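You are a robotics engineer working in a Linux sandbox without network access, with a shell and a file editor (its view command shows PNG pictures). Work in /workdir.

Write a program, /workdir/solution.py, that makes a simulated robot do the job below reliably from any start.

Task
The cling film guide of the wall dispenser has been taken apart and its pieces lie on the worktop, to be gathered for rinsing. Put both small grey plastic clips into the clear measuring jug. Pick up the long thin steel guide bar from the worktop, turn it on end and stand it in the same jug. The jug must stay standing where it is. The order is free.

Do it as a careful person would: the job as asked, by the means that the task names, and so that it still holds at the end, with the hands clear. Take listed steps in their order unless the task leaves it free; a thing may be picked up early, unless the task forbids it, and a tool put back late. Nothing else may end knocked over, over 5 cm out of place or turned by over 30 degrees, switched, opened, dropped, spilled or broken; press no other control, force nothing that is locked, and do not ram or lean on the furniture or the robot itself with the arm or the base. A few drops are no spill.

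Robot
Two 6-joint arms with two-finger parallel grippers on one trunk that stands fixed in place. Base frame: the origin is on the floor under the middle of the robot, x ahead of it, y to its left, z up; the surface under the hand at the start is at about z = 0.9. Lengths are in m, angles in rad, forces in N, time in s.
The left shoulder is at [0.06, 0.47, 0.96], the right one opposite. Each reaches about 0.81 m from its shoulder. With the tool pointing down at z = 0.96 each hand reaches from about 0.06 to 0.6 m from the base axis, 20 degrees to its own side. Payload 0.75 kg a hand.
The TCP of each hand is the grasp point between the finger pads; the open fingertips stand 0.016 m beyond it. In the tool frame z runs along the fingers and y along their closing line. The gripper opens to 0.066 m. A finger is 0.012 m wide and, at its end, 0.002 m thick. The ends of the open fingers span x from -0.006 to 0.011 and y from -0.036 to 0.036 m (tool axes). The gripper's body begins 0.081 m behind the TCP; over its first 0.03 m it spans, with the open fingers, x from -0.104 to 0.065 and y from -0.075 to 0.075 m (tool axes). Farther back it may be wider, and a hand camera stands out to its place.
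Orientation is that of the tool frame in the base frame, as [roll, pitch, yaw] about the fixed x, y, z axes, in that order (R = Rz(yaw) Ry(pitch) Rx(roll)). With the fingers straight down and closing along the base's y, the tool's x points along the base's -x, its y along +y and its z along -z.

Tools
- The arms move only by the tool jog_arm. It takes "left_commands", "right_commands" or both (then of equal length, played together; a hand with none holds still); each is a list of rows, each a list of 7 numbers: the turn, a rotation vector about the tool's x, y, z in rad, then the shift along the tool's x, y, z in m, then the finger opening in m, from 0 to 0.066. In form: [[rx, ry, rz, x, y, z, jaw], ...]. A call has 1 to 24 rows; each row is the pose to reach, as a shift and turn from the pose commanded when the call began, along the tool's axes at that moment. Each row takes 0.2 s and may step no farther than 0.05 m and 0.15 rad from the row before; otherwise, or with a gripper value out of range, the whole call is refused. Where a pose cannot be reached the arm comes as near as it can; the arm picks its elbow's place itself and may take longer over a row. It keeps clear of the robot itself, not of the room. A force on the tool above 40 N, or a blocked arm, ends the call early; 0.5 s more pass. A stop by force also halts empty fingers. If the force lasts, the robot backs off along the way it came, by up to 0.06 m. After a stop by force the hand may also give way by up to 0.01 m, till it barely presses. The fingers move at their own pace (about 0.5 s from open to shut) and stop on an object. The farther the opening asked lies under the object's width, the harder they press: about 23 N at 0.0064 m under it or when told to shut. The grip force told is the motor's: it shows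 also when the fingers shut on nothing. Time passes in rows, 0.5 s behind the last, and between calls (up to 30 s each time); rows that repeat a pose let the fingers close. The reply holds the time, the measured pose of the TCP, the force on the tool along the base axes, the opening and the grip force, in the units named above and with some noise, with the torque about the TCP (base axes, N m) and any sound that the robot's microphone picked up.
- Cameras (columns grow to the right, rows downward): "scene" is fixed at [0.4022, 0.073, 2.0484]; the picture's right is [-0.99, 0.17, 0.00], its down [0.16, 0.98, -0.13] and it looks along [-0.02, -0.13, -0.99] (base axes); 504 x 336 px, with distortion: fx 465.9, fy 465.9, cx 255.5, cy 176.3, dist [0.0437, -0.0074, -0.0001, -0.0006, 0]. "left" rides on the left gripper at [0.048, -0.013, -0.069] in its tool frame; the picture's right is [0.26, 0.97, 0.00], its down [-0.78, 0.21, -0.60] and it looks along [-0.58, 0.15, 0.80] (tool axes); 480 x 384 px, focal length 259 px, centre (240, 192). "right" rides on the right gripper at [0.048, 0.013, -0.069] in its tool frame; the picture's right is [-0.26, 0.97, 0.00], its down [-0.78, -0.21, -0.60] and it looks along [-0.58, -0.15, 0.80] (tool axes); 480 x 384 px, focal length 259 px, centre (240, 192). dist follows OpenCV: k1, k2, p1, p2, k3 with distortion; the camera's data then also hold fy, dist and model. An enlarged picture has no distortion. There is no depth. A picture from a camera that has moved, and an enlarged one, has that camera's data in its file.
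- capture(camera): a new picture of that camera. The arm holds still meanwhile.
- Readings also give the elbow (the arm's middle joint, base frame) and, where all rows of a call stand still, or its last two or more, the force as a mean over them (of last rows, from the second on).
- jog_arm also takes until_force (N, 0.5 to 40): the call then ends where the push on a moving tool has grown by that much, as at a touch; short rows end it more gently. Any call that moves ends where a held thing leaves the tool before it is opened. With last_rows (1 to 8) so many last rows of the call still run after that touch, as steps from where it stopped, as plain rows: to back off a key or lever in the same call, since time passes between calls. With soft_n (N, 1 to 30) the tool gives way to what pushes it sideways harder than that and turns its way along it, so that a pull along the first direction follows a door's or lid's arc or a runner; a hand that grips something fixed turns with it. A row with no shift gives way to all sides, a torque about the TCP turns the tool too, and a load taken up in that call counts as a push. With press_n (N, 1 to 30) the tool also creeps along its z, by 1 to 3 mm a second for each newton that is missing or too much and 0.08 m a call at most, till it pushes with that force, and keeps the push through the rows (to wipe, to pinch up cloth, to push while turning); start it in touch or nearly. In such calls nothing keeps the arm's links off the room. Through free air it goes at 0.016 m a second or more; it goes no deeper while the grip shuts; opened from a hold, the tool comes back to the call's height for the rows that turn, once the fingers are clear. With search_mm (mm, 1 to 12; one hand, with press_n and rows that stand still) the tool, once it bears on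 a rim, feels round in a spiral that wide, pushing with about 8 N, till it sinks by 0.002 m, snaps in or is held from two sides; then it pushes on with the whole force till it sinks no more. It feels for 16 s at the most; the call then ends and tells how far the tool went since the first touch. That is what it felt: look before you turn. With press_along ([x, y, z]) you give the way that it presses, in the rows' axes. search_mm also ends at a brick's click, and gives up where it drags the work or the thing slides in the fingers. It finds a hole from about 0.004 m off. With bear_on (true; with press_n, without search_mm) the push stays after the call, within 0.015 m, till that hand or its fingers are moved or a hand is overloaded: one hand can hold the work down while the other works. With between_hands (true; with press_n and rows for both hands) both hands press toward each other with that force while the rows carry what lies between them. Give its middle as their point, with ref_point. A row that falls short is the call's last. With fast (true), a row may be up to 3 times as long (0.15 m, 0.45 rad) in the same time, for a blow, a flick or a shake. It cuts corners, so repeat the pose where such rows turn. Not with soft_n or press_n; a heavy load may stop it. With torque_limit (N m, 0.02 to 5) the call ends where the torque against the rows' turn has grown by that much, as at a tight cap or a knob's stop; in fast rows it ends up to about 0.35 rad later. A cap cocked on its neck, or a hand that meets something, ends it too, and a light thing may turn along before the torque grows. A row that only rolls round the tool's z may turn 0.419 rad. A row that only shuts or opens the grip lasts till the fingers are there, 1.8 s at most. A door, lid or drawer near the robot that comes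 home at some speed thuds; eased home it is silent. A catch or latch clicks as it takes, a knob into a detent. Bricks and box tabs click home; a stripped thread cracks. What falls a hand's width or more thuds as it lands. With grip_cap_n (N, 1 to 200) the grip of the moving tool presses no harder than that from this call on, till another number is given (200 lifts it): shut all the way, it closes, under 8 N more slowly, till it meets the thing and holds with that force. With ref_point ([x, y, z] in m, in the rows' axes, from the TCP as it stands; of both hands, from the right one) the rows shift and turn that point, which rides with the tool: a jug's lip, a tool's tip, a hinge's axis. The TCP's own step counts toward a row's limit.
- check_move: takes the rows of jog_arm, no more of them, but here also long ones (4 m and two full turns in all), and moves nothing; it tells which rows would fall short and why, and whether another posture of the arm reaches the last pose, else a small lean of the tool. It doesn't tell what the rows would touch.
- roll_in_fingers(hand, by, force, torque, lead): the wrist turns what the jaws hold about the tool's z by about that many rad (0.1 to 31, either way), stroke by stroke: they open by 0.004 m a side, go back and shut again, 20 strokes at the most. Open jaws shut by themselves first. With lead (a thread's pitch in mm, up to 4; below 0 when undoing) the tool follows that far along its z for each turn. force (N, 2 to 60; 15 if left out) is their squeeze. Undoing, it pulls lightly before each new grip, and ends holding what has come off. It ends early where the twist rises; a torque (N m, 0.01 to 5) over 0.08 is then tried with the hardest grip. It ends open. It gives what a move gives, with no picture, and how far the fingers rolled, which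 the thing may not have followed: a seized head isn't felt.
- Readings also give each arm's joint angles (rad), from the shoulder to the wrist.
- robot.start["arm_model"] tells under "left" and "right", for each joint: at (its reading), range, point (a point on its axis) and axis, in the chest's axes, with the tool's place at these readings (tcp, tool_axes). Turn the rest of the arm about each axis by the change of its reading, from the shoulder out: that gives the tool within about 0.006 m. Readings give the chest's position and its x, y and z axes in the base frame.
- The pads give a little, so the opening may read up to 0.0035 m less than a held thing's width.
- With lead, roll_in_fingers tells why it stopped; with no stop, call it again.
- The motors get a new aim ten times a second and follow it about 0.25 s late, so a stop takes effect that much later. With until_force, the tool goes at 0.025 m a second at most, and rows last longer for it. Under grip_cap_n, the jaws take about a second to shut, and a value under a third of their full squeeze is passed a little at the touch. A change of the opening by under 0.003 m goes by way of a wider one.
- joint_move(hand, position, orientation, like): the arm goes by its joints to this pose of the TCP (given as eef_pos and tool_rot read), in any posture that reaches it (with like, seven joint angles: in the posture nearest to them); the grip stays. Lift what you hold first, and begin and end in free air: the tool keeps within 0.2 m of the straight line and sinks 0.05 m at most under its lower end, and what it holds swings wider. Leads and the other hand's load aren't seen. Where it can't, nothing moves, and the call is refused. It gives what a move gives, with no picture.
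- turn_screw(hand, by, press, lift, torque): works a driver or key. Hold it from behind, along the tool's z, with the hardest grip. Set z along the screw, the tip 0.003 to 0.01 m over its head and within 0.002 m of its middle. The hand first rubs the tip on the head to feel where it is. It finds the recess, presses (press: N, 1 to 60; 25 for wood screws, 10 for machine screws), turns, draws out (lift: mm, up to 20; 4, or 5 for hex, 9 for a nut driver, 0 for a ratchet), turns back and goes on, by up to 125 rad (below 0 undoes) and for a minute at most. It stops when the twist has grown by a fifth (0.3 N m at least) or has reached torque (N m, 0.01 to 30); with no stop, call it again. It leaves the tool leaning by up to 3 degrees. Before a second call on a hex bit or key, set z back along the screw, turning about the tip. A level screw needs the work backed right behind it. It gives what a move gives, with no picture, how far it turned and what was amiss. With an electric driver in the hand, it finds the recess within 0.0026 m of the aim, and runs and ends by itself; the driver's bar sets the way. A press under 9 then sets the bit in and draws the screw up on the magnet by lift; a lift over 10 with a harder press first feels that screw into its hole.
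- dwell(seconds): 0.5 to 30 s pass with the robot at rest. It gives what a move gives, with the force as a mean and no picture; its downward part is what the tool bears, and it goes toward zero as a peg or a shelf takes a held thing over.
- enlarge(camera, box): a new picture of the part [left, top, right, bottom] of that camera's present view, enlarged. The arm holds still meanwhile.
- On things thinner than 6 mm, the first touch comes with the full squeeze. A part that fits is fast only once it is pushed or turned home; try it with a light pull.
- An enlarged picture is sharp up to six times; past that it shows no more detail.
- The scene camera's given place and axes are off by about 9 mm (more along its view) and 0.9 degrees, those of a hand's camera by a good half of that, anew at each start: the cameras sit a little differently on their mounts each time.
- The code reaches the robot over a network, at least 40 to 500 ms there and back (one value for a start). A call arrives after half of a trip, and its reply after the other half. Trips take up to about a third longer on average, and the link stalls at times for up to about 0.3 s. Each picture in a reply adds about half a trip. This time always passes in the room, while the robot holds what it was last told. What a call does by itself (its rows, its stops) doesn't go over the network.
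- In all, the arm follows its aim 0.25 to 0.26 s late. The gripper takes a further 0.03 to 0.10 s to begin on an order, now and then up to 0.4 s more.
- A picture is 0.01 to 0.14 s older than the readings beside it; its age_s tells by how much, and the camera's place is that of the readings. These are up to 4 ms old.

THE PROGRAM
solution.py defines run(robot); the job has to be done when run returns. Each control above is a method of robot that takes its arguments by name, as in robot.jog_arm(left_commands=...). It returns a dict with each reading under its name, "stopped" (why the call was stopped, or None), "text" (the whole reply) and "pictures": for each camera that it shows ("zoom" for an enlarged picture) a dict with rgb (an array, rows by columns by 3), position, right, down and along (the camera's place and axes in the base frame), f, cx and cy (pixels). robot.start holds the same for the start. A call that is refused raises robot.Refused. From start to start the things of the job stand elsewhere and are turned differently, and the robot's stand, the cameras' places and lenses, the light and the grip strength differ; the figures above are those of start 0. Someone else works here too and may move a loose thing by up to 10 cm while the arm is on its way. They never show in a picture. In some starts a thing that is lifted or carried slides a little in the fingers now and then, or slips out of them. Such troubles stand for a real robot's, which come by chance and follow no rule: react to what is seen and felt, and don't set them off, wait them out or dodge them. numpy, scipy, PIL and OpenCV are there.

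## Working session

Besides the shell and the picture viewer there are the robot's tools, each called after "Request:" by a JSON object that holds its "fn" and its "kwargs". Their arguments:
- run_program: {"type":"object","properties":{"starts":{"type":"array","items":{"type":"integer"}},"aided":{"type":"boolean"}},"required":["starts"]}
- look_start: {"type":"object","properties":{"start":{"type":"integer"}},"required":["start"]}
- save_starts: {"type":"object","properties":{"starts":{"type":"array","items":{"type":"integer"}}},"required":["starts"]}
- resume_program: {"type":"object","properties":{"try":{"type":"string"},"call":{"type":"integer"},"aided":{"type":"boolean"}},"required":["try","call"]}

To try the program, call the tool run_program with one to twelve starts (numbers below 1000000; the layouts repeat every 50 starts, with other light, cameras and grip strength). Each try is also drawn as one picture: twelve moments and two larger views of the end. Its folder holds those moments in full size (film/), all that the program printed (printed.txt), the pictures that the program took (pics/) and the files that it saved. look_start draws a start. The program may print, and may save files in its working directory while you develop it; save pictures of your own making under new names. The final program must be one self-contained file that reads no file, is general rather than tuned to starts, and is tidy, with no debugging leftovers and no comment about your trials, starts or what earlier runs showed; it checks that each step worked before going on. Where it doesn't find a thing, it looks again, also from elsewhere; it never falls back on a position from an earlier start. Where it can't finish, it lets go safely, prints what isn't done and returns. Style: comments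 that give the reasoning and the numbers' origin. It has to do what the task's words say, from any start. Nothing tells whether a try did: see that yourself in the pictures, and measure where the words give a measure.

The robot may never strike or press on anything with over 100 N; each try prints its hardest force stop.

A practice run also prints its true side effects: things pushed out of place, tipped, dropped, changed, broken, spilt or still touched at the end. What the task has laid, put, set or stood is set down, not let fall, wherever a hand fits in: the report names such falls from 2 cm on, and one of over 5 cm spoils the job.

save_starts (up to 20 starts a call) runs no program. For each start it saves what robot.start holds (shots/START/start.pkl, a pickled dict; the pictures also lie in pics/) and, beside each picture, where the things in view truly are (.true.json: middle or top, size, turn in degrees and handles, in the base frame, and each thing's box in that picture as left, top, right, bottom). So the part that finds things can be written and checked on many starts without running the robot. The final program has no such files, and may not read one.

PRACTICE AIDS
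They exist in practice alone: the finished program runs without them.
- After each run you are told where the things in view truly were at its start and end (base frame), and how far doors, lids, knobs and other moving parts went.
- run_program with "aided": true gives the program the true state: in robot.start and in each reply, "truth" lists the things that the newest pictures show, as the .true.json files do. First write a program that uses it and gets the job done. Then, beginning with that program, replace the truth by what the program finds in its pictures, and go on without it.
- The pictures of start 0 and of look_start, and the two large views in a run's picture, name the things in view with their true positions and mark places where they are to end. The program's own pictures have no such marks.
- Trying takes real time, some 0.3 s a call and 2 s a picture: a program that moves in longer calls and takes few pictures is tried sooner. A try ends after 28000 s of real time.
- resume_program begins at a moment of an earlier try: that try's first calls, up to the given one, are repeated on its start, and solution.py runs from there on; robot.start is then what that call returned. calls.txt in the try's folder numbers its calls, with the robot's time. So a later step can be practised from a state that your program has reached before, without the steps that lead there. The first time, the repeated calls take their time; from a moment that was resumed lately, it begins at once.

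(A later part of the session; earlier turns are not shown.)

```bash
cd /workdir && cat src/50_job.py
```

```text
# ---------------------------------------------------------------- the job

class Job:
    """Looks, picks the next step, does it, and looks again."""

    ROUNDS = 20                             # three steps are needed; the rest is for setbacks
    TRIES = 6                               # for a thing at one place

    def __init__(self, robot):
        self.robot, self.overhead, self.room = robot, Overhead(robot), Room()
        self.arms = [Arm(robot, "left"), Arm(robot, "right")]
        self.clips, self.bar = [], None     # what lies on the worktop
        self.jug_in_view = False            # of the scene camera
        self.in_jug = 0                     # clips seen in the jug
        self.dropped_in = 0                 # clips let go there
        self.before_bar = None              # the last chart in which the bar still lay
        self.bar_lifts = 0
        self.bar_in_jug = False             # seen standing there
        self.tried = []                     # (place, arm, grasp) of every try so far
        self.searches = 0
        self.disputed = None                # a clip as a hand saw it, far from where it should be
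        self.aligned = False                # the scene camera has been checked against a hand

    def work(self):
        for _ in range(self.ROUNDS):
            try:
                self.survey()
                if not self.step():
                    return
            except (Setback, self.robot.Refused) as trouble:
                print("setback:", trouble)
                self.recover()
        self.survey()

    def undone(self):
        """What is left of the job, by the newest survey."""
        left = [] if self.room.jug else ["the jug was not found"]
        if self.in_jug < 2:
            left.append("%d of the 2 clips seen in the jug" % self.in_jug)
        return left + ([] if self.bar_in_jug else ["the bar is not seen standing in the jug"])

    # ---- looking

    def survey(self):
        """Find everything anew, with both arms out of the way."""
        for arm in self.arms:
            self.go_home(arm)
        room, chart = self.room, self.overhead.chart()
        if self.disputed is not None:
            chart = self.settle_dispute(chart)
        room.eye, room.clutter, room.jug = chart.eye, chart.clutter(), chart.jug()
        self.clips, self.bar, self.bar_in_jug = chart.clips(), chart.bar(), False
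        self.jug_in_view = room.jug is not None
        if room.jug is None:
            self.search(lambda: room.jug is not None)
        if room.jug is not None:
            # From above, the standing bar passes for a lying one, but for its ends and its place.
            lies = self.bar and sum(chart.bar_ends(self.bar)) == 2 and self.bar.gap(room.jug.foot) > JUG_FOOT / 2
            if lies or not self.bar_lifts:
                room.standing = None
            else:
                seen = chart.leaning_bar(room.jug, self.before_bar)
                self.bar_in_jug, room.standing = seen is not None, seen or room.standing
            if room.standing is None:
                self.before_bar, self.in_jug = chart, chart.clips_in(room.jug)
            else:                           # the bar may hide a clip, or make one look like two
                self.bar, self.in_jug = None, max(self.in_jug, min(chart.clips_in(room.jug), self.dropped_in))
        self.take_stock()

    def align(self, seen, known):
        """Correct the scene camera by a clip that a hand sees from close by.

        Its 0.009 m and 0.9 degrees put everything some 0.02 m off, which is all the room that the
        fingers have in the jug.  Three quarters of a difference are put down to it, the rest to
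        the arm.  A larger one may as well mean that the clip was moved: a new survey will tell.
        """
        off = level(seen.middle - known.middle)
        if self.aligned or self.room.standing is not None:
            return
        if np.linalg.norm(off) > 0.022:
            self.disputed = seen
            self.tried.pop()                # the grasp is not at fault
            raise Setback("the hand and the scene camera disagree about a clip's place")
        self.overhead.shift += 0.75 * off
        self.room.jug.foot += 0.75 * off
        self.aligned = True

    def settle_dispute(self, chart):
        """What still lies between the hand's sighting and this later chart is the camera's error."""
        offs = [level(self.disputed.middle - clip.middle) for clip in chart.clips()]
        off = min(offs, key=np.linalg.norm, default=UP)
        self.disputed, self.aligned = None, True
        if np.linalg.norm(off) > 0.075:
            return chart
        self.overhead.shift += 0.85 * off
        return self.overhead.chart()

    def take_stock(self):
        room = self.room
        if room.jug is not None:
            self.clips = [clip for clip in self.clips
                          if np.linalg.norm(level(clip.middle - room.jug.foot)) > JUG_FOOT]
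        room.lying = self.clips + ([self.bar] if self.bar else [])
        room.front = min([room.front] + [thing.middle[0] for thing in room.lying])

    def search(self, found):
        """Look over the worktop with the hands' cameras, until `found` says that it is enough."""
        self.searches += 1
        for arm in self.arms:
            for ahead, lean in ((0.2, 0), (0.36, 10), (0.46, 28)):
                if found():
                    break
                place = np.array([ahead, 0.45 * arm.shoulder[1], RIM + 0.11])
                goal = arm.solve((place, frame(turn(1, -lean * DEG) @ -UP, -heading(0))))
                if goal is None:
                    continue
                arm.swing(route(arm, goal, self.room))
                chart = arm.chart(*AREA)
                self.room.jug = self.room.jug or chart.jug()
                self.bar = self.bar or (None if self.room.standing else chart.bar())
                # From this far off, the hand's camera errs by up to 0.04 m.
                self.clips += [clip for clip in chart.clips() if all(
                    np.linalg.norm(clip.middle - known.middle) > 0.04 for known in self.clips)]
                self.take_stock()
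            self.go_home(arm)

    def sight(self, arm, thing, within):
        """The thing as the hand's camera now sees it; it must be about where it was."""
        near = thing.middle + thing.axis * arm.grasp.offset
        chart = arm.chart(near - 0.14, near + 0.14)
        if thing.length == BAR_LENGTH:
            seen = chart.bar_near(thing, near)
        else:
            seen = min(chart.clips(), key=lambda clip: np.linalg.norm(clip.middle - near), default=None)
        if seen is None or np.linalg.norm(seen.middle + thing.axis * arm.grasp.offset - near) > within:
            raise Setback("the %s hand does not find the thing where it lay" % arm.name)
        if max(seen.axis[2], thing.axis[2]) > 0.5:          # on end, it has no direction
            return Rod(seen.middle, thing.axis, seen.length, seen.radius)
        if abs(seen.axis @ thing.axis) < np.cos(30 * DEG):
            raise Setback("the thing under the %s hand has been turned" % arm.name)
        return Rod(seen.middle, seen.axis * np.sign(seen.axis @ thing.axis), seen.length, seen.radius)

    def jug_moved(self, also=()):
        """Look at the jug again, and note its new place if it has one.  Also returns the chart."""
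        jug = self.room.jug
        ring = jug.foot + circle(JUG_RING, 0.0)
        chart = self.overhead.chart(np.vstack([ring, *also]))
        seen = chart.jug()
        if seen is None:
            if self.jug_in_view and chart.read(chart.open, ring).mean() > 0.6:  # else it is hidden
                raise Setback("the jug is no longer where it stood")
            return False, chart
        if np.linalg.norm(seen.foot - jug.foot) < 0.006:
            return False, chart
        self.room.jug = seen
        return True, chart

    # ---- choosing

    def step(self):
        """Do the next thing; False if there is nothing more that can be done."""
        if self.room.jug is None:
            return False
        if min(self.in_jug, self.dropped_in) < 2:
            if self.in_jug < 2 and not self.wanted_clips() and self.searches < 2:
                self.search(self.wanted_clips)
            if self.fetch_clip():
                return True
        if self.room.standing is None:
            if self.bar is None:
                self.search(lambda: self.bar is not None)
            return self.bar is not None and len(self.tries(self.bar)) < self.TRIES and self.fetch_bar()
        return False

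    def tries(self, thing):
        return [(arm, grasp) for place, arm, grasp in self.tried if np.linalg.norm(place - thing.middle) < 0.015]

    def reluctance(self, thing, arm, grasp):
        """Extra cost for what has been tried on a thing at this place before: try another way."""
        return sum(1 + (a is arm) * (3 + 2 * (abs(np.sin(g.yaw - grasp.yaw)) < 0.5)) for a, g in self.tries(thing))

    def wanted_clips(self):
        """As many of the surest clips as the jug still lacks."""
        hopeful = [clip for clip in self.clips if len(self.tries(clip)) < self.TRIES]
        return hopeful[:2 - min(self.in_jug, self.dropped_in, 2)]

    def fetch_clip(self):
        """Bring a clip to the jug, or to the other arm if that gets much lower into the jug."""
        releases = {arm: clip_release(arm, self.room) for arm in self.arms}
        able = sorted((arm for arm in self.arms if releases[arm]), key=lambda arm: releases[arm][0])
        options = []
        for clip, arm in product(self.wanted_clips(), self.arms):
            for grasp in clip_grasps(arm, clip, self.room):
                cost = grasp.cost + self.reluctance(clip, arm, grasp)
                if arm in able:
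                    options.append((cost + releases[arm][0], clip, arm, grasp, False))
                if able and arm is not able[0]:
                    options.append((cost + releases[able[0]][0] + 4, clip, arm, grasp, True))
        relays = 0
        for _, clip, arm, grasp, relay in sorted(options, key=lambda option: option[0]):
            if not relay:
                self.take(arm, grasp, clip)
                self.put_in_jug(arm)
                return True
            relays += 1                     # seeking a place takes long, so only the best do
            place = resting_place(arm, grasp, clip, self.room, able[:1]) if relays <= 8 else None
            if place is not None:
                self.take(arm, grasp, clip)
                self.lay_down(arm, place)
                return True
        return False

    def fetch_bar(self):
        """Stand the bar in the jug; if no grasp allows that, lay it where both arms reach it."""
        bar, room, options = self.bar, self.room, []
        grasps = [(arm, grasp) for arm in self.arms for grasp in bar_grasps(arm, bar, room)[:12]]
        for arm, grasp in grasps:
            pose = grasp.pose(bar)
            plan = bar_stand(arm, upright(bar.in_tool(pose)), room, arm.solve(pose))
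            if plan:
                options.append((grasp.cost + plan[0] + self.reluctance(bar, arm, grasp), arm, grasp))
        if options:
            _, arm, grasp = min(options, key=lambda option: option[0])
            self.take(arm, grasp, bar)
            self.stand_in_jug(arm)
            return True
        for arm, grasp in grasps:
            place = resting_place(arm, grasp, bar, room)
            if place is not None:
                self.take(arm, grasp, bar)
                self.lay_down(arm, place)
                return True
        return False

    # ---- handling

    def take(self, arm, grasp, thing):
        """Pick a thing up.  It is looked at from afar, from close by and with the fingers down,
        since it may be moved at any time, and the arm's own errors change on the way."""
        self.tried.append((thing.middle, arm, grasp))
        arm.grasp, arm.jaw, known = grasp, JAW_OPEN, thing  # wide open, the fingers hide least
        arm.swing(route(arm, arm.solve(grasp.way_in(thing)[0]), self.room))
        # The two cameras differ by 0.05 m at most, unless the thing is still there at a second try.
        thing, arm.jaw = self.sight(arm, thing, 0.05 if len(self.tries(known)) < 2 else 0.075), grasp.jaw
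        room_to_spare = (grasp.jaw - 2 * thing.radius) / 2 if abs(np.sin(grasp.yaw)) < 0.5 else 0.006
        for _ in range(4):
            way = grasp.way_in(thing)
            if arm.solve_all(way, 0.004) is None:
                raise Setback("the thing lies just out of the %s arm's reach" % arm.name)
            arm.settle(way[1])
            thing = self.sight(arm, thing, 0.03)
            if known is not self.bar:
                self.align(thing, known)
            if not self.lined_up(arm, thing, 0.5 * room_to_spare):
                continue
            arm.touch_down(grasp.pose(thing)[0][2] - 0.015)
            thing = self.sight(arm, thing, 0.03)
            if self.lined_up(arm, thing, 0.7 * room_to_spare):
                break
            arm.line(shifted(arm.pose, 0.02 * UP))
        else:
            raise Setback("the %s hand could not line up with the thing" % arm.name)
        if thing.length == BAR_LENGTH:
            self.check_bar_ends(known)
        arm.line(shifted(arm.pose, 0.0015 * UP))            # the tips are not to scrape
        arm.grip(0.0)
        if arm.width < 0.005:
            raise Setback("the %s hand closed on nothing" % arm.name)
        arm.load = thing.in_tool(grasp.pose(thing))
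        self.room.lying.remove(known)
        self.bar_lifts += known is self.bar
        arm.settle(grasp.way_in(thing)[0], 0.01, 0.5)

    @staticmethod
    def lined_up(arm, thing, across):
        """Whether the thing is between the fingers, and along the pads to half their width."""
        goal, (place, axes) = arm.grasp.pose(thing), arm.pose
        off = level(goal[0] - place) @ axes
        along = 0.02 if thing.length == BAR_LENGTH else 0.006
        return (abs(off[1]) < across and np.hypot(off[0], off[2]) < along
                and np.linalg.norm(turn_between(axes, goal[1])) < (8 if along > 0.01 else 12) * DEG)

    def check_bar_ends(self, bar):
        """The hand's camera can't tell if the bar was pushed along its own line; the scene camera can."""
        if not all(self.overhead.chart(np.array(bar.ends())).bar_ends(bar)) and len(self.tries(bar)) < 2:
            raise Setback("the bar has been moved")

    def lay_down(self, arm, place):
        way = arm.grasp.way_in(place)
        arm.swing(route(arm, arm.solve(way[0]), self.room), 0.8)
        arm.settle(shifted(way[2], 0.018 * UP), 0.004, 0.6)
        if not arm.touch_down(way[2][0][2] - 0.02):
            raise Setback("the %s hand did not feel the worktop" % arm.name)
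        arm.load = None
        arm.grip(arm.grasp.jaw)
        arm.settle(way[0], 0.01, 0.6)

    def put_in_jug(self, arm):
        """Let the clip go in the jug's mouth, as low as the fingers get."""
        self.jug_moved()
        for _ in range(3):
            plan = clip_release(arm, self.room)
            if plan is None:
                break
            _, over, release = plan
            arm.swing(route(arm, arm.solve(over), self.room))
            arm.settle(over, 0.004)
            if self.jug_moved()[0]:
                continue
            arm.settle(release, 0.003, 0.4)
            if self.jug_moved()[0]:
                arm.line(over, 0.6)
                continue
            arm.load = None
            arm.grip(arm.width + 0.012)
            self.dropped_in += 1
            arm.settle(over, 0.008, 0.6)
            return
        raise Setback("the %s hand can't bring the clip to the jug" % arm.name)

    def stand_in_jug(self, arm):
        """Turn the bar on end over the jug, lower it until it bears on the floor, and let go."""
        room, arm.load = self.room, upright(arm.load)
        self.jug_moved()
        for _ in range(3):
            plan = bar_stand(arm, arm.load, room, arm.joints)
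            if plan is None:
                break
            way = self.aim_bar(arm, *plan[1:])
            if way is None:
                continue
            arm.settle(way[0], 0.004, 0.6)
            if self.jug_moved()[0]:
                continue
            arm.line(way[1], 0.6)
            arm.settle(way[2], 0.004, 0.5)
            arm.settle(shifted(way[3], 0.025 * UP), 0.004, 0.4)
            # The bar's foot may be some 0.02 m higher than reckoned, or come to rest on a clip.
            if not arm.touch_down(way[3][0][2] - 0.035):
                raise Setback("the bar did not meet the jug's floor")
            room.standing, arm.load = bar_in(room.jug, plan[1]), None
            arm.grip(0.018)                 # it first slides to its rest between the fingers
            arm.grip(0.045)
            arm.line(backed_off(arm, arm.pose), 0.3)
            return
        raise Setback("the %s hand can't bring the bar to the jug" % arm.name)

    def aim_bar(self, arm, azimuth, spin):
        """Show the bar's foot to the scene camera; returns the way down, or None if the jug moved.

        A few degrees of error in the wrist, or a slip in the fingers, put the foot centimetres
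        off.  So it is looked at, with the same camera that saw the jug, and the bar in the hand is
        from then on reckoned as it was seen.  If the foot is not found, the bar is laid down and
        taken afresh; the second time it goes in by the arm's readings alone.
        """
        room, failed, seen = self.room, [], False
        for _ in range(4):
            pose = showing_pose(arm, bar_way(room.jug, arm.load, azimuth, spin)[0], room, self.before_bar, failed)
            if arm.solve(pose) is None:
                return None
            if np.linalg.norm(turn_between(arm.pose[1], pose[1])) > 20 * DEG:
                arm.swing(route(arm, arm.solve(pose), room), 0.8)
            arm.settle(pose, 0.006, 0.6)
            bar = arm.load.carried(arm.pose)
            moved, chart = self.jug_moved([bar.ends()[0] + circle(0.08, 0.0)])
            if moved:
                return None
            foot = chart.held_foot(bar, room.jug, self.before_bar)
            if foot is None:
                failed.append(pose)
                continue
            # Two thirds of the error are put down to a turn about the grip, one to a shift.
            off, seen = foot - bar.ends()[0], True
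            axis = unit(placed(PAD, arm.pose) + off / 3 - foot)
            arm.load = Rod(foot + axis * BAR_LENGTH / 2, axis, BAR_LENGTH, BAR_RADIUS).in_tool(arm.pose)
            if np.linalg.norm(off) < 0.012:
                break
        if not seen and self.bar_lifts < 2:
            raise Setback("the bar's foot is not where it should be")
        way = bar_way(room.jug, arm.load, azimuth, spin)
        return None if arm.solve_all(way, 0.004) is None else way

    def go_home(self, arm):
        if not arm.at_home:
            arm.swing(route(arm, arm.home, self.room))
        if arm.jaw != JAW_OPEN:
            arm.grip(JAW_OPEN)

    def recover(self):
        """After a setback: lay down what a hand holds, back out and take the arms out of the way."""
        for arm in self.arms:
            for move in (self.back_out, self.unload, self.go_home):
                try:
                    move(arm)
                except (Setback, self.robot.Refused) as trouble:
                    print("setback:", trouble)

    def back_out(self, arm):
        if arm.at_home:
            return
        if arm.load is None:
            if arm.jaw < 0.025:
                arm.grip(0.03)
            if arm.pose[0][2] < CLUTTER or self.room.gap(placed(hand_points(arm.jaw), arm.pose)) < 0.03 \
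                    or arm.grasp and arm.grasp.offset:
                arm.line(backed_off(arm, arm.pose), 0.4)
            return
        points = arm.load.carried(arm.pose).points()
        over_jug = np.linalg.norm((points - self.room.jug.foot)[:, :2], axis=1).min() < JUG_RIM
        rise = (RIM + 0.04 if over_jug else CLUTTER + 0.02) - points[:, 2].min()
        if rise > 0:
            arm.line(shifted(arm.pose, rise * UP), 0.5)

    def unload(self, arm):
        if arm.load is not None:
            place = resting_place(arm, arm.grasp, arm.load, self.room)
            if place is None:
                raise Setback("no free place for what the %s hand holds" % arm.name)
            self.lay_down(arm, place)


def run(robot):
    job = Job(robot)
    try:
        job.work()
    except (Setback, robot.Refused) as trouble:
        print("setback:", trouble)
        job.recover()
    left = job.undone()
    print("not done: " + "; ".join(left) if left else "done: both clips and the bar are in the jug")
```

```bash
cd /workdir && cat src/00_head.py src/20_arm.py
```

```text
"""Gather the two film clips and the guide bar in the measuring jug.

The scene camera finds the things; the hand's own camera guides the last centimetres of each
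grasp; the worktop and the jug's floor are found by touch.  The clips go first, because the
standing bar would be in the hand's way.  The scene is looked at afresh before every step, so a
thing that was moved, missed or lost on the way is simply fetched from where it then lies.

Lengths are in m, angles in rad, places in the base frame.
"""
from functools import lru_cache
from itertools import product

import cv2
import numpy as np
from scipy import ndimage
from scipy.optimize import least_squares
from scipy.spatial.transform import Rotation

UP = np.array([0.0, 0.0, 1.0])
DEG, MM = np.pi / 180, 0.001
TOP = 0.9                                   # the worktop's height, from the task

# Sizes of the things, measured on the things themselves.
CLIP_LENGTH, CLIP_RADIUS = 0.030, 0.0082    # a tube, slit along its underside
BAR_LENGTH, BAR_RADIUS = 0.367, 0.007
JUG_HEIGHT, JUG_FLOOR = 0.145, 0.004        # of the rim and of the floor, over the worktop
JUG_FOOT, JUG_RIM = 0.044, 0.060            # outer radii
JUG_RING = 0.0402                           # radius of the dark line round its floor
HANDLE = np.array([[0.060, 0, 0.125], [0.092, 0, 0.125], [0.092, 0, 0.045]])    # middle lines,
SPOUT = np.array([[0.060, 0, 0.130], [0.073, 0, 0.145]])                        # from the foot
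CLUTTER = TOP + 0.07                        # the top of the bowls, boxes and fruit round about
RIM = TOP + JUG_HEIGHT
LYING = TOP + 0.007                         # height of the axis of a clip or bar that lies flat

# The hand, in its tool frame, from the robot's description.
JAW_OPEN = 0.066
TIP = np.array([0.001, 0.0, 0.016])         # the middle between the fingers' ends
PAD = np.array([0.001, 0.0, 0.008])         # where a lying thing's axis is, the tips being down

AREA = (0.14, -0.56), (0.90, 0.56)          # corners of what the arms can reach, and a little more


class Setback(Exception):
    """A step did not work; the job goes on with a fresh look at the scene."""


# ---------------------------------------------------------------- geometry

def unit(v):
    v = np.asarray(v, float)
    return v / np.linalg.norm(v)


def level(v):
    return np.array([v[0], v[1], 0.0])


def heading(angle):
    return np.array([np.cos(angle), np.sin(angle), 0.0])


def bearing(v):
    return float(np.arctan2(v[1], v[0]))


def turn(axis, angle):
    """Rotation about the x, y or z axis (0, 1, 2)."""
    i, j = (axis + 1) % 3, (axis + 2) % 3
    m = np.eye(3)
    m[i, i] = m[j, j] = np.cos(angle)
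    m[j, i] = np.sin(angle)
    m[i, j] = -m[j, i]
    return m


def frame(z, x):
    """Axes as columns: z as given, x as near to the given one as it can be."""
    z = unit(z)
    x = unit(x - (x @ z) * z)
    return np.column_stack([x, np.cross(z, x), z])


def turn_between(first, second):
    """Rotation vector from one orientation to another, in the axes of the first."""
    return Rotation.from_matrix(first.T @ second).as_rotvec()


def pose_between(first, second, part):
    rest = Rotation.from_rotvec(part * turn_between(first[1], second[1])).as_matrix()
    return first[0] + part * (second[0] - first[0]), first[1] @ rest


def shifted(pose, by):
    return pose[0] + by, pose[1]


def placed(points, pose):
    return pose[0] + points @ pose[1].T


def off_segment(points, a, b):
    """Distance of each point from the segment a-b."""
    d = np.subtract(b, a)
    t = np.clip((points - a) @ d / (d @ d), 0, 1)
    return np.linalg.norm(points - a - t[..., None] * d, axis=-1)


class Rod:
    """A clip or the bar: its middle, the direction of its axis, its length and radius."""

    def __init__(self, middle, axis, length, radius):
        self.middle, self.axis = np.array(middle, float), unit(axis)
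        self.length, self.radius = length, radius

    def ends(self):
        return self.middle - self.axis * self.length / 2, self.middle + self.axis * self.length / 2

    def points(self):
        return np.linspace(*self.ends(), max(3, int(self.length / 0.015)))

    def gap(self, points):
        return off_segment(points, *self.ends()) - self.radius

    def in_tool(self, pose):
        return Rod((self.middle - pose[0]) @ pose[1], self.axis @ pose[1], self.length, self.radius)

    def carried(self, pose):
        return Rod(pose[0] + pose[1] @ self.middle, pose[1] @ self.axis, self.length, self.radius)


def clip_at(middle, yaw):
    return Rod(middle, heading(yaw), CLIP_LENGTH, CLIP_RADIUS)


def bar_at(middle, yaw):
    return Rod(middle, heading(yaw), BAR_LENGTH, BAR_RADIUS)


def bar_in(jug, azimuth, lean=32 * DEG, aside=0.0):
    """The bar leaning in the jug; with its foot at one wall it meets the rim at 32 degrees."""
    side = heading(azimuth)
    axis = side * np.sin(lean) + UP * np.cos(lean)
    foot = jug.foot + JUG_FLOOR * UP + (BAR_RADIUS - JUG_RING) * side + aside * np.cross(UP, side)
    return Rod(foot + axis * BAR_LENGTH / 2, axis, BAR_LENGTH, BAR_RADIUS)


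class Jug:
    """The jug: the foot of its axis, and the directions in which its handle may point."""

    def __init__(self, foot, handles):
        self.foot, self.handles = np.array([foot[0], foot[1], TOP]), np.array(handles)

    def gap(self, points):
        """Distance of each point from the wall, the handle and the spout opposite it."""
        rel = points - self.foot
        out, around = np.hypot(rel[:, 0], rel[:, 1]), np.arctan2(rel[:, 1], rel[:, 0])
        gaps = [off_segment(np.column_stack([out, rel[:, 2]]), (JUG_FOOT, 0.0), (JUG_RIM, JUG_HEIGHT))]
        facing = np.cos(around[:, None] - self.handles)
        for cosine, line, half_width in ((facing.max(axis=1), HANDLE, 0.01), (-facing.min(axis=1), SPOUT, 0.0)):
            local = np.column_stack([out * cosine, out * np.sqrt(1 - cosine ** 2), rel[:, 2]])
            gaps += [off_segment(local, a, b) - half_width for a, b in zip(line, line[1:])]
        return np.min(gaps, axis=0)

# ---------------------------------------------------------------- the arms

# The tool's axes with all wrist joints at zero, in the forearm's axes (x along the forearm).
FLANGE = np.array([[0.0, 0.0, 1.0], [0.0, 1.0, 0.0], [-1.0, 0.0, 0.0]])
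MOVING = [0, 1, 3, 4, 5, 6]                 # the third of the seven listed joints is fixed


@lru_cache(maxsize=None)
def hand_points(jaw):
    """Points on the fingers, the gripper's body and its camera, in the tool frame.

    The fingers are wedges that widen from their ends to 0.06 m by 0.035 m; the body is a cross
    of the rail (along y) and a bracket (along x), as wide as the robot's description says.
    """
    points = []
    for z in np.linspace(TIP[2], -0.075, 8):
        part = min(1.0, (TIP[2] - z) / 0.07)
        points += [(TIP[0] + sx * (0.007 + 0.023 * part), sy * (jaw / 2 + 0.002 + 0.033 * part), z)
                   for sx in (-1, 0, 1) for sy in (-1, 1)]
    for z in (-0.081, -0.115):
        points += product((-0.035, 0.0, 0.035), np.linspace(-0.075, 0.075, 9), [z])
        points += product(np.linspace(-0.104, 0.065, 10), (-0.03, 0.0, 0.03), [z])
    points += product((0.035, 0.063), (-0.026, 0.0, 0.026), (-0.057, -0.081))
    points += product((-0.04, 0.04), (-0.04, 0.04), (-0.14, -0.17, -0.2, -0.23))
    return np.array(points)


class Arm:
    """One arm: its kinematics, its newest readings and its moves."""

    def __init__(self, robot, name):
        self.robot, self.name, self.reply, self.jaw = robot, name, robot.start, JAW_OPEN
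        self.load = None                    # what the hand holds, as a Rod in the tool frame
        self.grasp = None                   # and how it was taken
        self.mounts = []                    # measurements of how far its camera sits off its place
        model, chest = robot.start["arm_model"][name], np.array(robot.start["chest position"])
        point, at = np.array(model["point"]) + chest, model["at"]
        upper, fore = point[3] - point[1], point[5] - point[3]
        self.shoulder, self.range = point[1], np.array(model["range"])[MOVING]
        self.upper, self.fore = np.linalg.norm(upper), np.linalg.norm(fore)
        self.hand = np.linalg.norm(model["tcp"] + chest - point[5])
        self.mirror = np.sign(model["axis"][0][2])      # one arm is the other's mirror image
        self.upper_rise = np.arctan2(upper[2], upper[0]) + at[1]        # at zero readings
        self.fore_rise = np.arctan2(fore[2], fore[0]) + at[1] + at[3]
        # It waits straight ahead of its shoulder, fingers down, out of the scene camera's way.
        self.home = self.solve((self.shoulder + [0.24, 0.0, 0.2], frame(-UP, -heading(0))))
        self.measure_mount(View(robot.start["pictures"][name]))

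    @property
    def joints(self):
        return np.array(self.reply[self.name + "_joint angles"])[MOVING]

    @property
    def pose(self):
        return (np.array(self.reply[self.name + "_eef_pos"]),
                Rotation.from_euler("xyz", self.reply[self.name + "_tool_rot"]).as_matrix())

    @property
    def width(self):
        return self.reply[self.name + "_gripper_width"]

    @property
    def at_home(self):
        return np.abs(self.joints - self.home).max() < 0.1

    def forward(self, q):
        """The tool's pose at joint angles q, and the elbow's place."""
        swing = turn(2, self.mirror * q[0])
        elbow = self.shoulder + (swing @ turn(1, q[1] - self.upper_rise))[:, 0] * self.upper
        fore = swing @ turn(1, q[1] + q[2] - self.fore_rise)
        axes = fore @ turn(0, self.mirror * q[3]) @ turn(1, q[4]) @ turn(0, self.mirror * q[5]) @ FLANGE
        return (elbow + fore[:, 0] * self.fore + axes[:, 2] * self.hand, axes), elbow

    def solve(self, pose, spare=0.02):
        """Joint angles for a pose, or None.

        Only the posture of the start is used (elbow up, wrist bent one way by 0.25 rad or more),
        so that no path crosses a singular pose.  `spare` of the reach, and a like part of each
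        joint's range, is kept for corrections.
        """
        wrist = pose[0] - pose[1][:, 2] * self.hand - self.shoulder
        far, a, b = np.linalg.norm(wrist), self.upper, self.fore
        if not 0.2 < far < a + b - spare:
            return None
        swing, rise = bearing(wrist), np.arcsin(wrist[2] / far)
        upper = rise + np.arccos((a * a + far * far - b * b) / (2 * a * far))
        fore = rise - np.arccos((b * b + far * far - a * a) / (2 * b * far))
        m = (turn(2, swing) @ turn(1, -fore)).T @ pose[1] @ FLANGE.T
        q = np.array([self.mirror * swing, self.upper_rise - upper,
                      self.fore_rise - self.upper_rise + upper - fore,
                      self.mirror * np.arctan2(m[1, 0], -m[2, 0]), np.arccos(np.clip(m[0, 0], -1, 1)),
                      self.mirror * np.arctan2(m[0, 1], m[0, 2])])
        margin = 5 * spare
        inside = np.all(q > self.range[:, 0] + margin) and np.all(q < self.range[:, 1] - margin)
        return q if inside and q[4] > 0.15 + margin else None

    def solve_all(self, poses, spare=0.02):
        """Joint angles for a chain of poses, or None if one fails or a joint would wrap round."""
        chain = []
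        for pose in poses:
            q = self.solve(pose, spare)
            if q is None or (chain and np.abs(q - chain[-1]).max() > 1.5):
                return None
            chain.append(q)
        return chain

    def measure_mount(self, view):
        """Note the shift of the camera that puts the fingers' near corners where they show.

        The camera sits some millimetres off its given place, too much for so small a clip.
        """
        corners = np.array([[0.007, side * (self.width / 2 + 0.001), TIP[2]] for side in (-1, 1)])
        pointing = corners + [[0.0016, 0.0011, 0], [0.0016, -0.0011, 0]]    # halving each corner
        expected = view.pixels(placed(corners, self.pose))
        tips = [view.fingertip(pixel, ahead - pixel, 55)
                for pixel, ahead in zip(expected, view.pixels(placed(pointing, self.pose)))]
        if all(tip is not None for tip in tips):
            fit = least_squares(lambda shift: (view.pixels(placed(corners - shift, self.pose)) - tips).ravel(),
                                np.zeros(3))
            if np.linalg.norm(fit.fun) < 1.8 and np.linalg.norm(fit.x) < 0.025:
                self.mounts.append(fit.x)

    def chart(self, low, high):
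        """What the hand's camera sees of the worktop between two corners."""
        view = View(self.robot.capture(camera=self.name)["pictures"][self.name])
        if self.load is None and self.pose[0][2] > CLUTTER:     # lower down, shadows blunt the tips
            self.measure_mount(view)
        if self.mounts:
            view.eye += self.pose[1] @ np.median(self.mounts, axis=0)
        return Chart([view], low, high)

    def jog(self, rows, **options):
        rows = [[float(v) for v in row] for row in rows]
        self.reply = self.robot.jog_arm(**{self.name + "_commands": rows}, **options)
        return self.reply["stopped"]

    def follow(self, path, pace=1.0, **options):
        """Run along path(0..1), a pose; returns why the move was stopped, or None.

        At pace 1 a row takes 0.035 m or 0.12 rad at most, which leaves room under the limits of
        0.05 m and 0.15 rad; the move starts and ends more slowly, so that nothing is flung.
        """
        parts = np.linspace(0, 1, 121)      # 120 divides evenly among a route's legs
        poses = [path(t) for t in parts]
        steps = [max(np.linalg.norm(b[0] - a[0]) / 0.035,
                     np.linalg.norm(turn_between(a[1], b[1])) / 0.12, 1e-6) / pace
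                 for a, b in zip(poses, poses[1:])]
        run = np.concatenate([[0], np.cumsum(steps)])
        count = int(np.ceil(run[-1]))
        share = np.ones(count) if count < 3 else np.array([0.4] + [1] * count + [0.4])
        marks = np.concatenate([[0], np.cumsum(share)]) * run[-1] / share.sum()
        poses = [path(t) for t in np.interp(marks, run, parts)]
        for first in range(0, len(poses) - 1, 24):
            p, axes = poses[first]
            stop = self.jog([[*turn_between(axes, b), *((a - p) @ axes), self.jaw]
                             for a, b in poses[first + 1:first + 25]], **options)
            if stop:
                return stop
        return None

    def check(self, stop):
        if self.load is not None and (self.width < 0.005 or "left the" in (stop or "")):
            self.load = None
            raise Setback("the %s hand lost what it held" % self.name)
        if stop:
            raise Setback("the %s arm was stopped: %s" % (self.name, stop))

    def line(self, goal, pace=1.0):
        start = self.pose
        self.check(self.follow(lambda t: pose_between(start, goal, t), pace))

    def settle(self, goal, within=0.002, pace=1.0):
        """Go straight to a pose and work off what the soft joints leave, up to 0.01 m."""
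        self.line(goal, pace)
        for _ in range(3):
            if np.linalg.norm(goal[0] - self.pose[0]) < within:
                break
            self.line(pose_between(self.pose, goal, 0.8))

    def swing(self, stations, pace=1.0):
        """Go by the joints through a list of joint angles."""
        stations = np.array([self.joints] + list(stations))
        marks = np.linspace(0, 1, len(stations))
        self.check(self.follow(
            lambda t: self.forward([np.interp(t, marks, column) for column in stations.T])[0], pace))

    def touch_down(self, lowest):
        """Sink with a push of 3 N until the hand bears on something; False if it got to `lowest`.

        A plain stop on force would mistake the joints' friction for a touch; pressing discounts
        it.  Eight rows sink about 0.011 m, of which the first may all go into that friction.
        """
        for call in range(12):
            height = self.pose[0][2]
            if height < lowest:
                return False
            down = [float(v) for v in -UP @ self.pose[1]]
            self.check(self.jog([[0, 0, 0, 0, 0, 0, self.jaw]] * 8, press_n=3.0, press_along=down))
            if call and height - self.pose[0][2] < 0.001:
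                return True
        return False

    def grip(self, jaw):
        """Open or shut the fingers; three rows give them the 0.5 s that they need."""
        self.jaw = jaw
        self.jog([[0, 0, 0, 0, 0, 0, jaw]] * 3)
```

```bash
cd /workdir && cat dev/p2.py dev/p5.py dev/lib.py dev/ed.py dev/build.sh dev/harness.py; ls runs | tail -15; ls shots | wc -l
```

```text
exec(open('dev/lib.py').read())
class R: pass
for s in range(40):
    r=R(); r.start=pickle.load(open('shots/%d/start.pkl'%s,'rb')); T=json.load(open(f'shots/{s}/pics/000_scene.true.json')); T=T if isinstance(T,list) else T['things']
    arms=[Arm(r,n) for n in('left','right')]; room=Room(); room.jug,bar,clips=parse(T); room.lying=clips+[bar]; room.eye=r.start['pictures']['scene']['position']
    room.front=min(p[0] for t in room.lying for p in t.points()); t0=time.time()
    rel=[clip_release(a,room) for a in arms]; t1=time.time()
    out='%2d rel %s'%(s,[None if x is None else mm((x[2][0]+x[2][1]@PAD)[2]-RIM) for x in rel])
    for c in clips:
        G=[clip_grasps(a,c,room) for a in arms]; out+=' clip %s'%[round(float(g[0].cost),1) if g else None for g in G]
    t2=time.time(); o=[]
    for a in arms:
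        best=None
        for g in bar_grasps(a,bar,room)[:8]:
            st=bar_stand(a,upright(bar.in_tool(g.pose(bar))),room,a.solve(g.pose(bar)))
            if st and(best is None or g.cost+st[0]<sum(best)): best=round(float(g.cost),1),round(float(st[0]),1)
        o.append(best)
    print(out,'bar',o,'t %.1f %.1f %.1f'%(t1-t0,t2-t1,time.time()-t2) if s<3 else '')
exec(open('dev/lib.py').read())
class R: pass
run,i=sys.argv[1],int(sys.argv[2])
S,L,P=states(run); r=R(); r.start=pickle.load(open('shots/%s/start.pkl'%run.split('start')[1],'rb'))
sv=[s for s in S if s[0]=='survey' and s[1]<i][-1]; ch=scene_chart(sv[4]); room=Room(); room.clutter=ch.clutter(); room.eye=ch.eye
room.jug=Jug([s for s in S if s[0]=='jug'][-1][3]['foot'],ch.jug().handles)
arm=Arm(r,sys.argv[3]); arm.reply=L[i][2]; arm.jaw=0.045
room.standing=bar_in(room.jug,bearing(arm.pose[0]-room.jug.foot))
print(arm.joints.round(2),arm.home.round(2),np.round(clearances(arm,arm.joints,room),3),arm.range.round(2).tolist())
for t in np.linspace(0,1,9):
    q=arm.joints+t*(arm.home-arm.joints); print(mm(arm.forward(q)[0][0]),np.round(clearances(arm,q,room),3))
try: print(np.round(route(arm,arm.home,room),2))
except Setback as e: print(e)
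import sys,time; sys.path.insert(0,'/workdir/dev')
from util import *; from mont import montage
for f in sorted(glob.glob('/workdir/src/[0-9]*.py')): exec(compile(open(f).read(),f,'exec'))
def parse(T):
    jug=bar=None; clips=[]
    for o in T:
        y=np.radians(o.get('yaw',0)); c=np.array(o['centre'])
        if o['name']=='measuring jug': jug=Jug(c-0.0137*heading(y),[y])
        if o['name']=='guide bar': bar=bar_at(c,y)
        if o['name']=='film clip': clips.append(clip_at(c+0.0038*heading(y-np.pi/2),y))
    return jug,bar,clips
def dang(a,b,p=180): return (np.degrees(a-b)+p/2)%p-p/2
def mm(v): return np.round(1000*np.array(v)).astype(int).tolist()
RUNS=['010_start1','010_start2','010_start3','007_start4','010_start6','010_start7','010_start9','007_start10']
def old_chart(run):
    L,P=run_pics(run); V=[View(pickle.load(open('shots/%s/start.pkl'%run.split('start')[1],'rb'))['pictures']['scene'])]; T={}
    for i,t,p,r,l in P:
        if t=='survey':
            V.append(View(p))
            for o in r['truth']: T[o['name'],tuple(o['centre'])]=o
    return Chart(V,(0.14,-0.56),(0.9,0.56)),parse(T.values())
def report(ch,T):
    jug,bar,clips=T; j=ch.jug(); s,m,y=ch.band(np.arange(0,180,1.5)*DEG,BAR_LENGTH,2.0,2,ch.seen); C=ch.clips()
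    out='jug '+(str(mm(j.foot-jug.foot)[:2])+' h %s n%d'%(np.round([dang(j.handles,jug.handles[0],360).min(),dang(j.handles,jug.handles[0],360).max()]),len(j.handles)) if j and jug else 'NONE')
    out+=' bar %.2f %s %.1f'%(s,mm(m-bar.middle)[:2],dang(y,bearing(bar.axis))) if bar else ' nobar %.2f'%s
    for c in C:
        t=min(clips,key=lambda k:np.linalg.norm(k.middle-c.middle)); out+=' clip %s %.0f'%(mm(c.middle-t.middle)[:2],dang(bearing(c.axis),bearing(t.axis)))
    return out+('' if len(C)==len(clips) else '  <<<<< %d of %d'%(len(C),len(clips)))
def states(run):
    L,P=run_pics(run); S=pickle.load(open(f'/workdir/runs/{run}/state.pkl','rb'))
    return [(k,a,b,d,[x for x in P if a<=x[0]<b]) for k,a,b,d in S],L,P
def scene_chart(pics):
    V=[View(p[2]) for p in pics if 'zoom' in p[2]['file']]
    return Chart(V,*AREA)
def featim(ch,b,mask=None):
    im=np.stack([128+ch.blue[b]*700,128+(ch.green[b]*1500 if mask is None else mask[b]*100),200+ch.shade[b]*200],-1).clip(0,255).astype('u1')
    return im[::-1,::-1].copy()
def box(ch,p,r):
    a,b=ch.pixels(p).astype(int); return slice(max(0,a-r),a+r),slice(max(0,b-r),b+r)
def sub(f,a,b):
    s=open(f).read(); assert s.count(a)==1,(f,a,s.count(a)); open(f,'w').write(s.replace(a,b))
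def between(f,a,b,new):
    s=open(f).read(); i=s.index(a); j=s.index(b,i+1); open(f,'w').write(s[:i]+new+s[j:])
H,V,A,P,J=['/workdir/src/'+n for n in('00_head.py','10_vision.py','20_arm.py','40_plan.py','50_job.py')]
#!/bin/bash
cd /workdir; cat src/[0-9]*.py > dev/clean.py
if [ "$1" = final ]; then cp dev/clean.py solution.py; else cat dev/clean.py dev/harness.py > solution.py; fi
python -c "import ast;ast.parse(open('solution.py').read())" && wc -l solution.py


# ================= development harness =================
import pickle, traceback, time as _time
class Log:
    def __init__(s,robot):
        s.r=robot; s.start=robot.start; s.Refused=robot.Refused; s.log=[('start',{},s.strip(robot.start),'')]; s.tag=''; s.truth=list(robot.start.get('truth') or [])
    def strip(s,r):
        d=dict(r); d['pictures']={c:{k:v for k,v in p.items() if k!='rgb'} for c,p in r.get('pictures',{}).items()}; return d
    def __getattr__(s,n):
        f=getattr(s.r,n)
        def g(**k):
            r=f(**k); s.log.append((n,k,s.strip(r),s.tag))
            if r.get('pictures') and (n=='capture' or k['box'][:2]==[0,0] and k['box'][2]>400): s.truth=r.get('truth') or []
            if r['stopped']: note('  STOP',r['stopped'])
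            for l in r['text'].split('\n'):
                if 'heard' in l or 'out of reach' in l: note('  !',l[:100])
            return r
        return g
NOTES=[]; STATE=[]; LOG=None
def note(*a): NOTES.append('%3d '%len(LOG.log)+' '.join(str(x) for x in a))
def _mm(v): return np.round(1000*np.array(v)).astype(int).tolist()
def _parse(T):
    jug=bar=None; clips=[]
    for o in T:
        y=np.radians(o.get('yaw',0)); c=np.array(o['centre']); t=np.radians(o.get('tilt') or 0)
        if o['name']=='measuring jug': jug=Jug(c-0.0137*heading(y),[y])
        if o['name']=='guide bar': bar=Rod(c,heading(y)*abs(np.cos(t))+UP*abs(np.sin(t)),BAR_LENGTH,BAR_RADIUS)
        if o['name']=='film clip': clips.append(clip_at(c+0.0038*heading(y-np.pi/2),y))
    return jug,bar,clips
def _wrap(cls,name,after=None,tag=True,before=None):
    f=getattr(cls,name)
    def g(self,*a,**k):
        old=LOG.tag; n0=len(LOG.log)
        if tag: LOG.tag=name
        if before: before(self,*a)
        try: r=f(self,*a,**k)
        except Setback as e:
            if tag: note(name,'SETBACK',e)
            if name=='sight': STATE.append(('sight',n0,len(LOG.log),dict(thing=vars(a[1]),offset=a[0].grasp.offset,mounts=list(a[0].mounts),pose=a[0].pose,seen=None)))
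            raise
        finally: LOG.tag=old
        if after: after(self,r,n0,*a)
        return r
    setattr(cls,name,g)
def _survey(j,r,n0):
    tj,tb,tc=_parse(LOG.truth); R=j.room; STATE.append(('survey',n0,len(LOG.log),{}))
    note('SURVEY jug',R.jug and _mm(R.jug.foot)[:2],R.jug and tj and _mm(R.jug.foot-tj.foot)[:2],'bar',j.bar and _mm(j.bar.middle)[:2],j.bar and tb and _mm(j.bar.middle-tb.middle)[:2],'clips',[_mm(c.middle)[:2] for c in j.clips],'true',[_mm(c.middle) for c in tc],'shift',_mm(j.overhead.shift)[:2],'in',j.in_jug,'standing',R.standing is not None)
def _sight(j,r,n0,arm,thing,w):
    STATE.append(('sight',n0,len(LOG.log),dict(thing=vars(thing),offset=arm.grasp.offset,mounts=list(arm.mounts),pose=arm.pose,seen=vars(r))))
    g=arm.grasp.pose(r); note('  sight shift',_mm(r.middle-thing.middle)[:2],'off(tool)',_mm(level(g[0]-arm.pose[0])@arm.pose[1])[:2],'h',_mm(arm.pose[0]-g[0])[2],'ang %.0f'%np.degrees(np.linalg.norm(turn_between(arm.pose[1],g[1]))))
def _foot(ch,r,n0,bar,*e):
    STATE.append(('foot',n0,len(LOG.log),dict(bar=vars(bar),foot=r))); tj,tb,_=_parse(LOG.truth); s=''
    if tb and tj:
        u=max((tb.axis,tb.axis*[-1,-1,1]),key=lambda u:u@bar.axis); tf=tb.middle-u*BAR_LENGTH/2; jf=JOB.room.jug.foot
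        s='true off %s'%_mm(tf-tj.foot-(bar.ends()[0]-jf))
    note('  foot seen off',None if r is None else _mm(r-bar.ends()[0])[:2],s)
def _touch(arm,r,n0,lowest):
    note('  touch',r,'over lowest',_mm(arm.pose[0][2]-lowest))
    if arm.load is not None and arm.load.length>0.1 and LOG.start.get('truth'):
        LOG.enlarge(camera='scene',box=[0,0,504,336]); tj,tb,_=_parse(LOG.truth); bar=arm.load.carried(arm.pose)
        if tb and tj:
            u=max((tb.axis,tb.axis*[-1,-1,1]),key=lambda u:u@bar.axis); tf=tb.middle-u*BAR_LENGTH/2-tj.foot; sd=unit(level(u)); rim=tf+u*(0.145-tf[2])/u[2]
            note('  AT FLOOR foot(side,lat,z)',_mm([tf@sd,tf@np.cross(UP,sd),tf[2]]),'rim r',_mm(np.linalg.norm(rim[:2])),'lean %.0f'%np.degrees(np.arccos(u[2])))
def _over(j,r,n0,*a):
    STATE.append(('jug',n0,len(LOG.log),dict(foot=j.room.jug.foot)))
    if r[0]: note('  JUG MOVED',_mm(j.room.jug.foot))
    if EXTRA and not a:
        for arm in j.arms:
            if arm.load is not None and np.linalg.norm(level(arm.pose[0]-j.room.jug.foot))<0.04:
                LOG.tag='handjug'; n0=len(LOG.log); LOG.capture(camera=arm.name); STATE.append(('handjug',n0,n0+1,dict(mounts=list(arm.mounts),pose=arm.pose,foot=j.room.jug.foot)))
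EXTRA=False
_wrap(Job,'survey',_survey); _wrap(Job,'sight',_sight); _wrap(Chart,'held_foot',_foot,False); _wrap(Arm,'touch_down',_touch,False); _wrap(Job,'jug_moved',_over)
_wrap(Job,'take',lambda j,r,n,a,g,t:note('  width',a.width),before=lambda j,a,g,t:note('TAKE','bar' if t.length>0.1 else 'clip',a.name,_mm(t.middle)[:2],np.round(np.degrees([g.yaw,g.pitch,g.roll])),g.offset,round(g.jaw,3),'cost %.1f'%g.cost))
for _n in('lay_down','put_in_jug','stand_in_jug','search','recover'): _wrap(Job,_n,before=lambda j,*a,_n=_n:note(_n.upper()))
_wrap(Job,'check_bar_ends',lambda j,r,n0,b:STATE.append(('ends',n0,len(LOG.log),dict(bar=vars(b)))))
_init=Job.__init__
def _newinit(self,robot):
    global JOB; JOB=self; _init(self,robot)
Job.__init__=_newinit
_run=run
def run(robot):
    global LOG
    LOG=Log(robot); del NOTES[:]; del STATE[:]
    try: _run(LOG)
    except Exception: note(traceback.format_exc()); raise
    finally:
        pickle.dump(LOG.log,open('log.pkl','wb')); pickle.dump(STATE,open('state.pkl','wb')); open('notes.txt','w').write('\n'.join(NOTES)+'\n')
016_start25
016_start26
016_start27
016_start28
016_start29
016_start30
016_start31
016_start32
016_start33
017_start34
017_start35
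017_start36
017_start37
017_start38
017_start39
40
```

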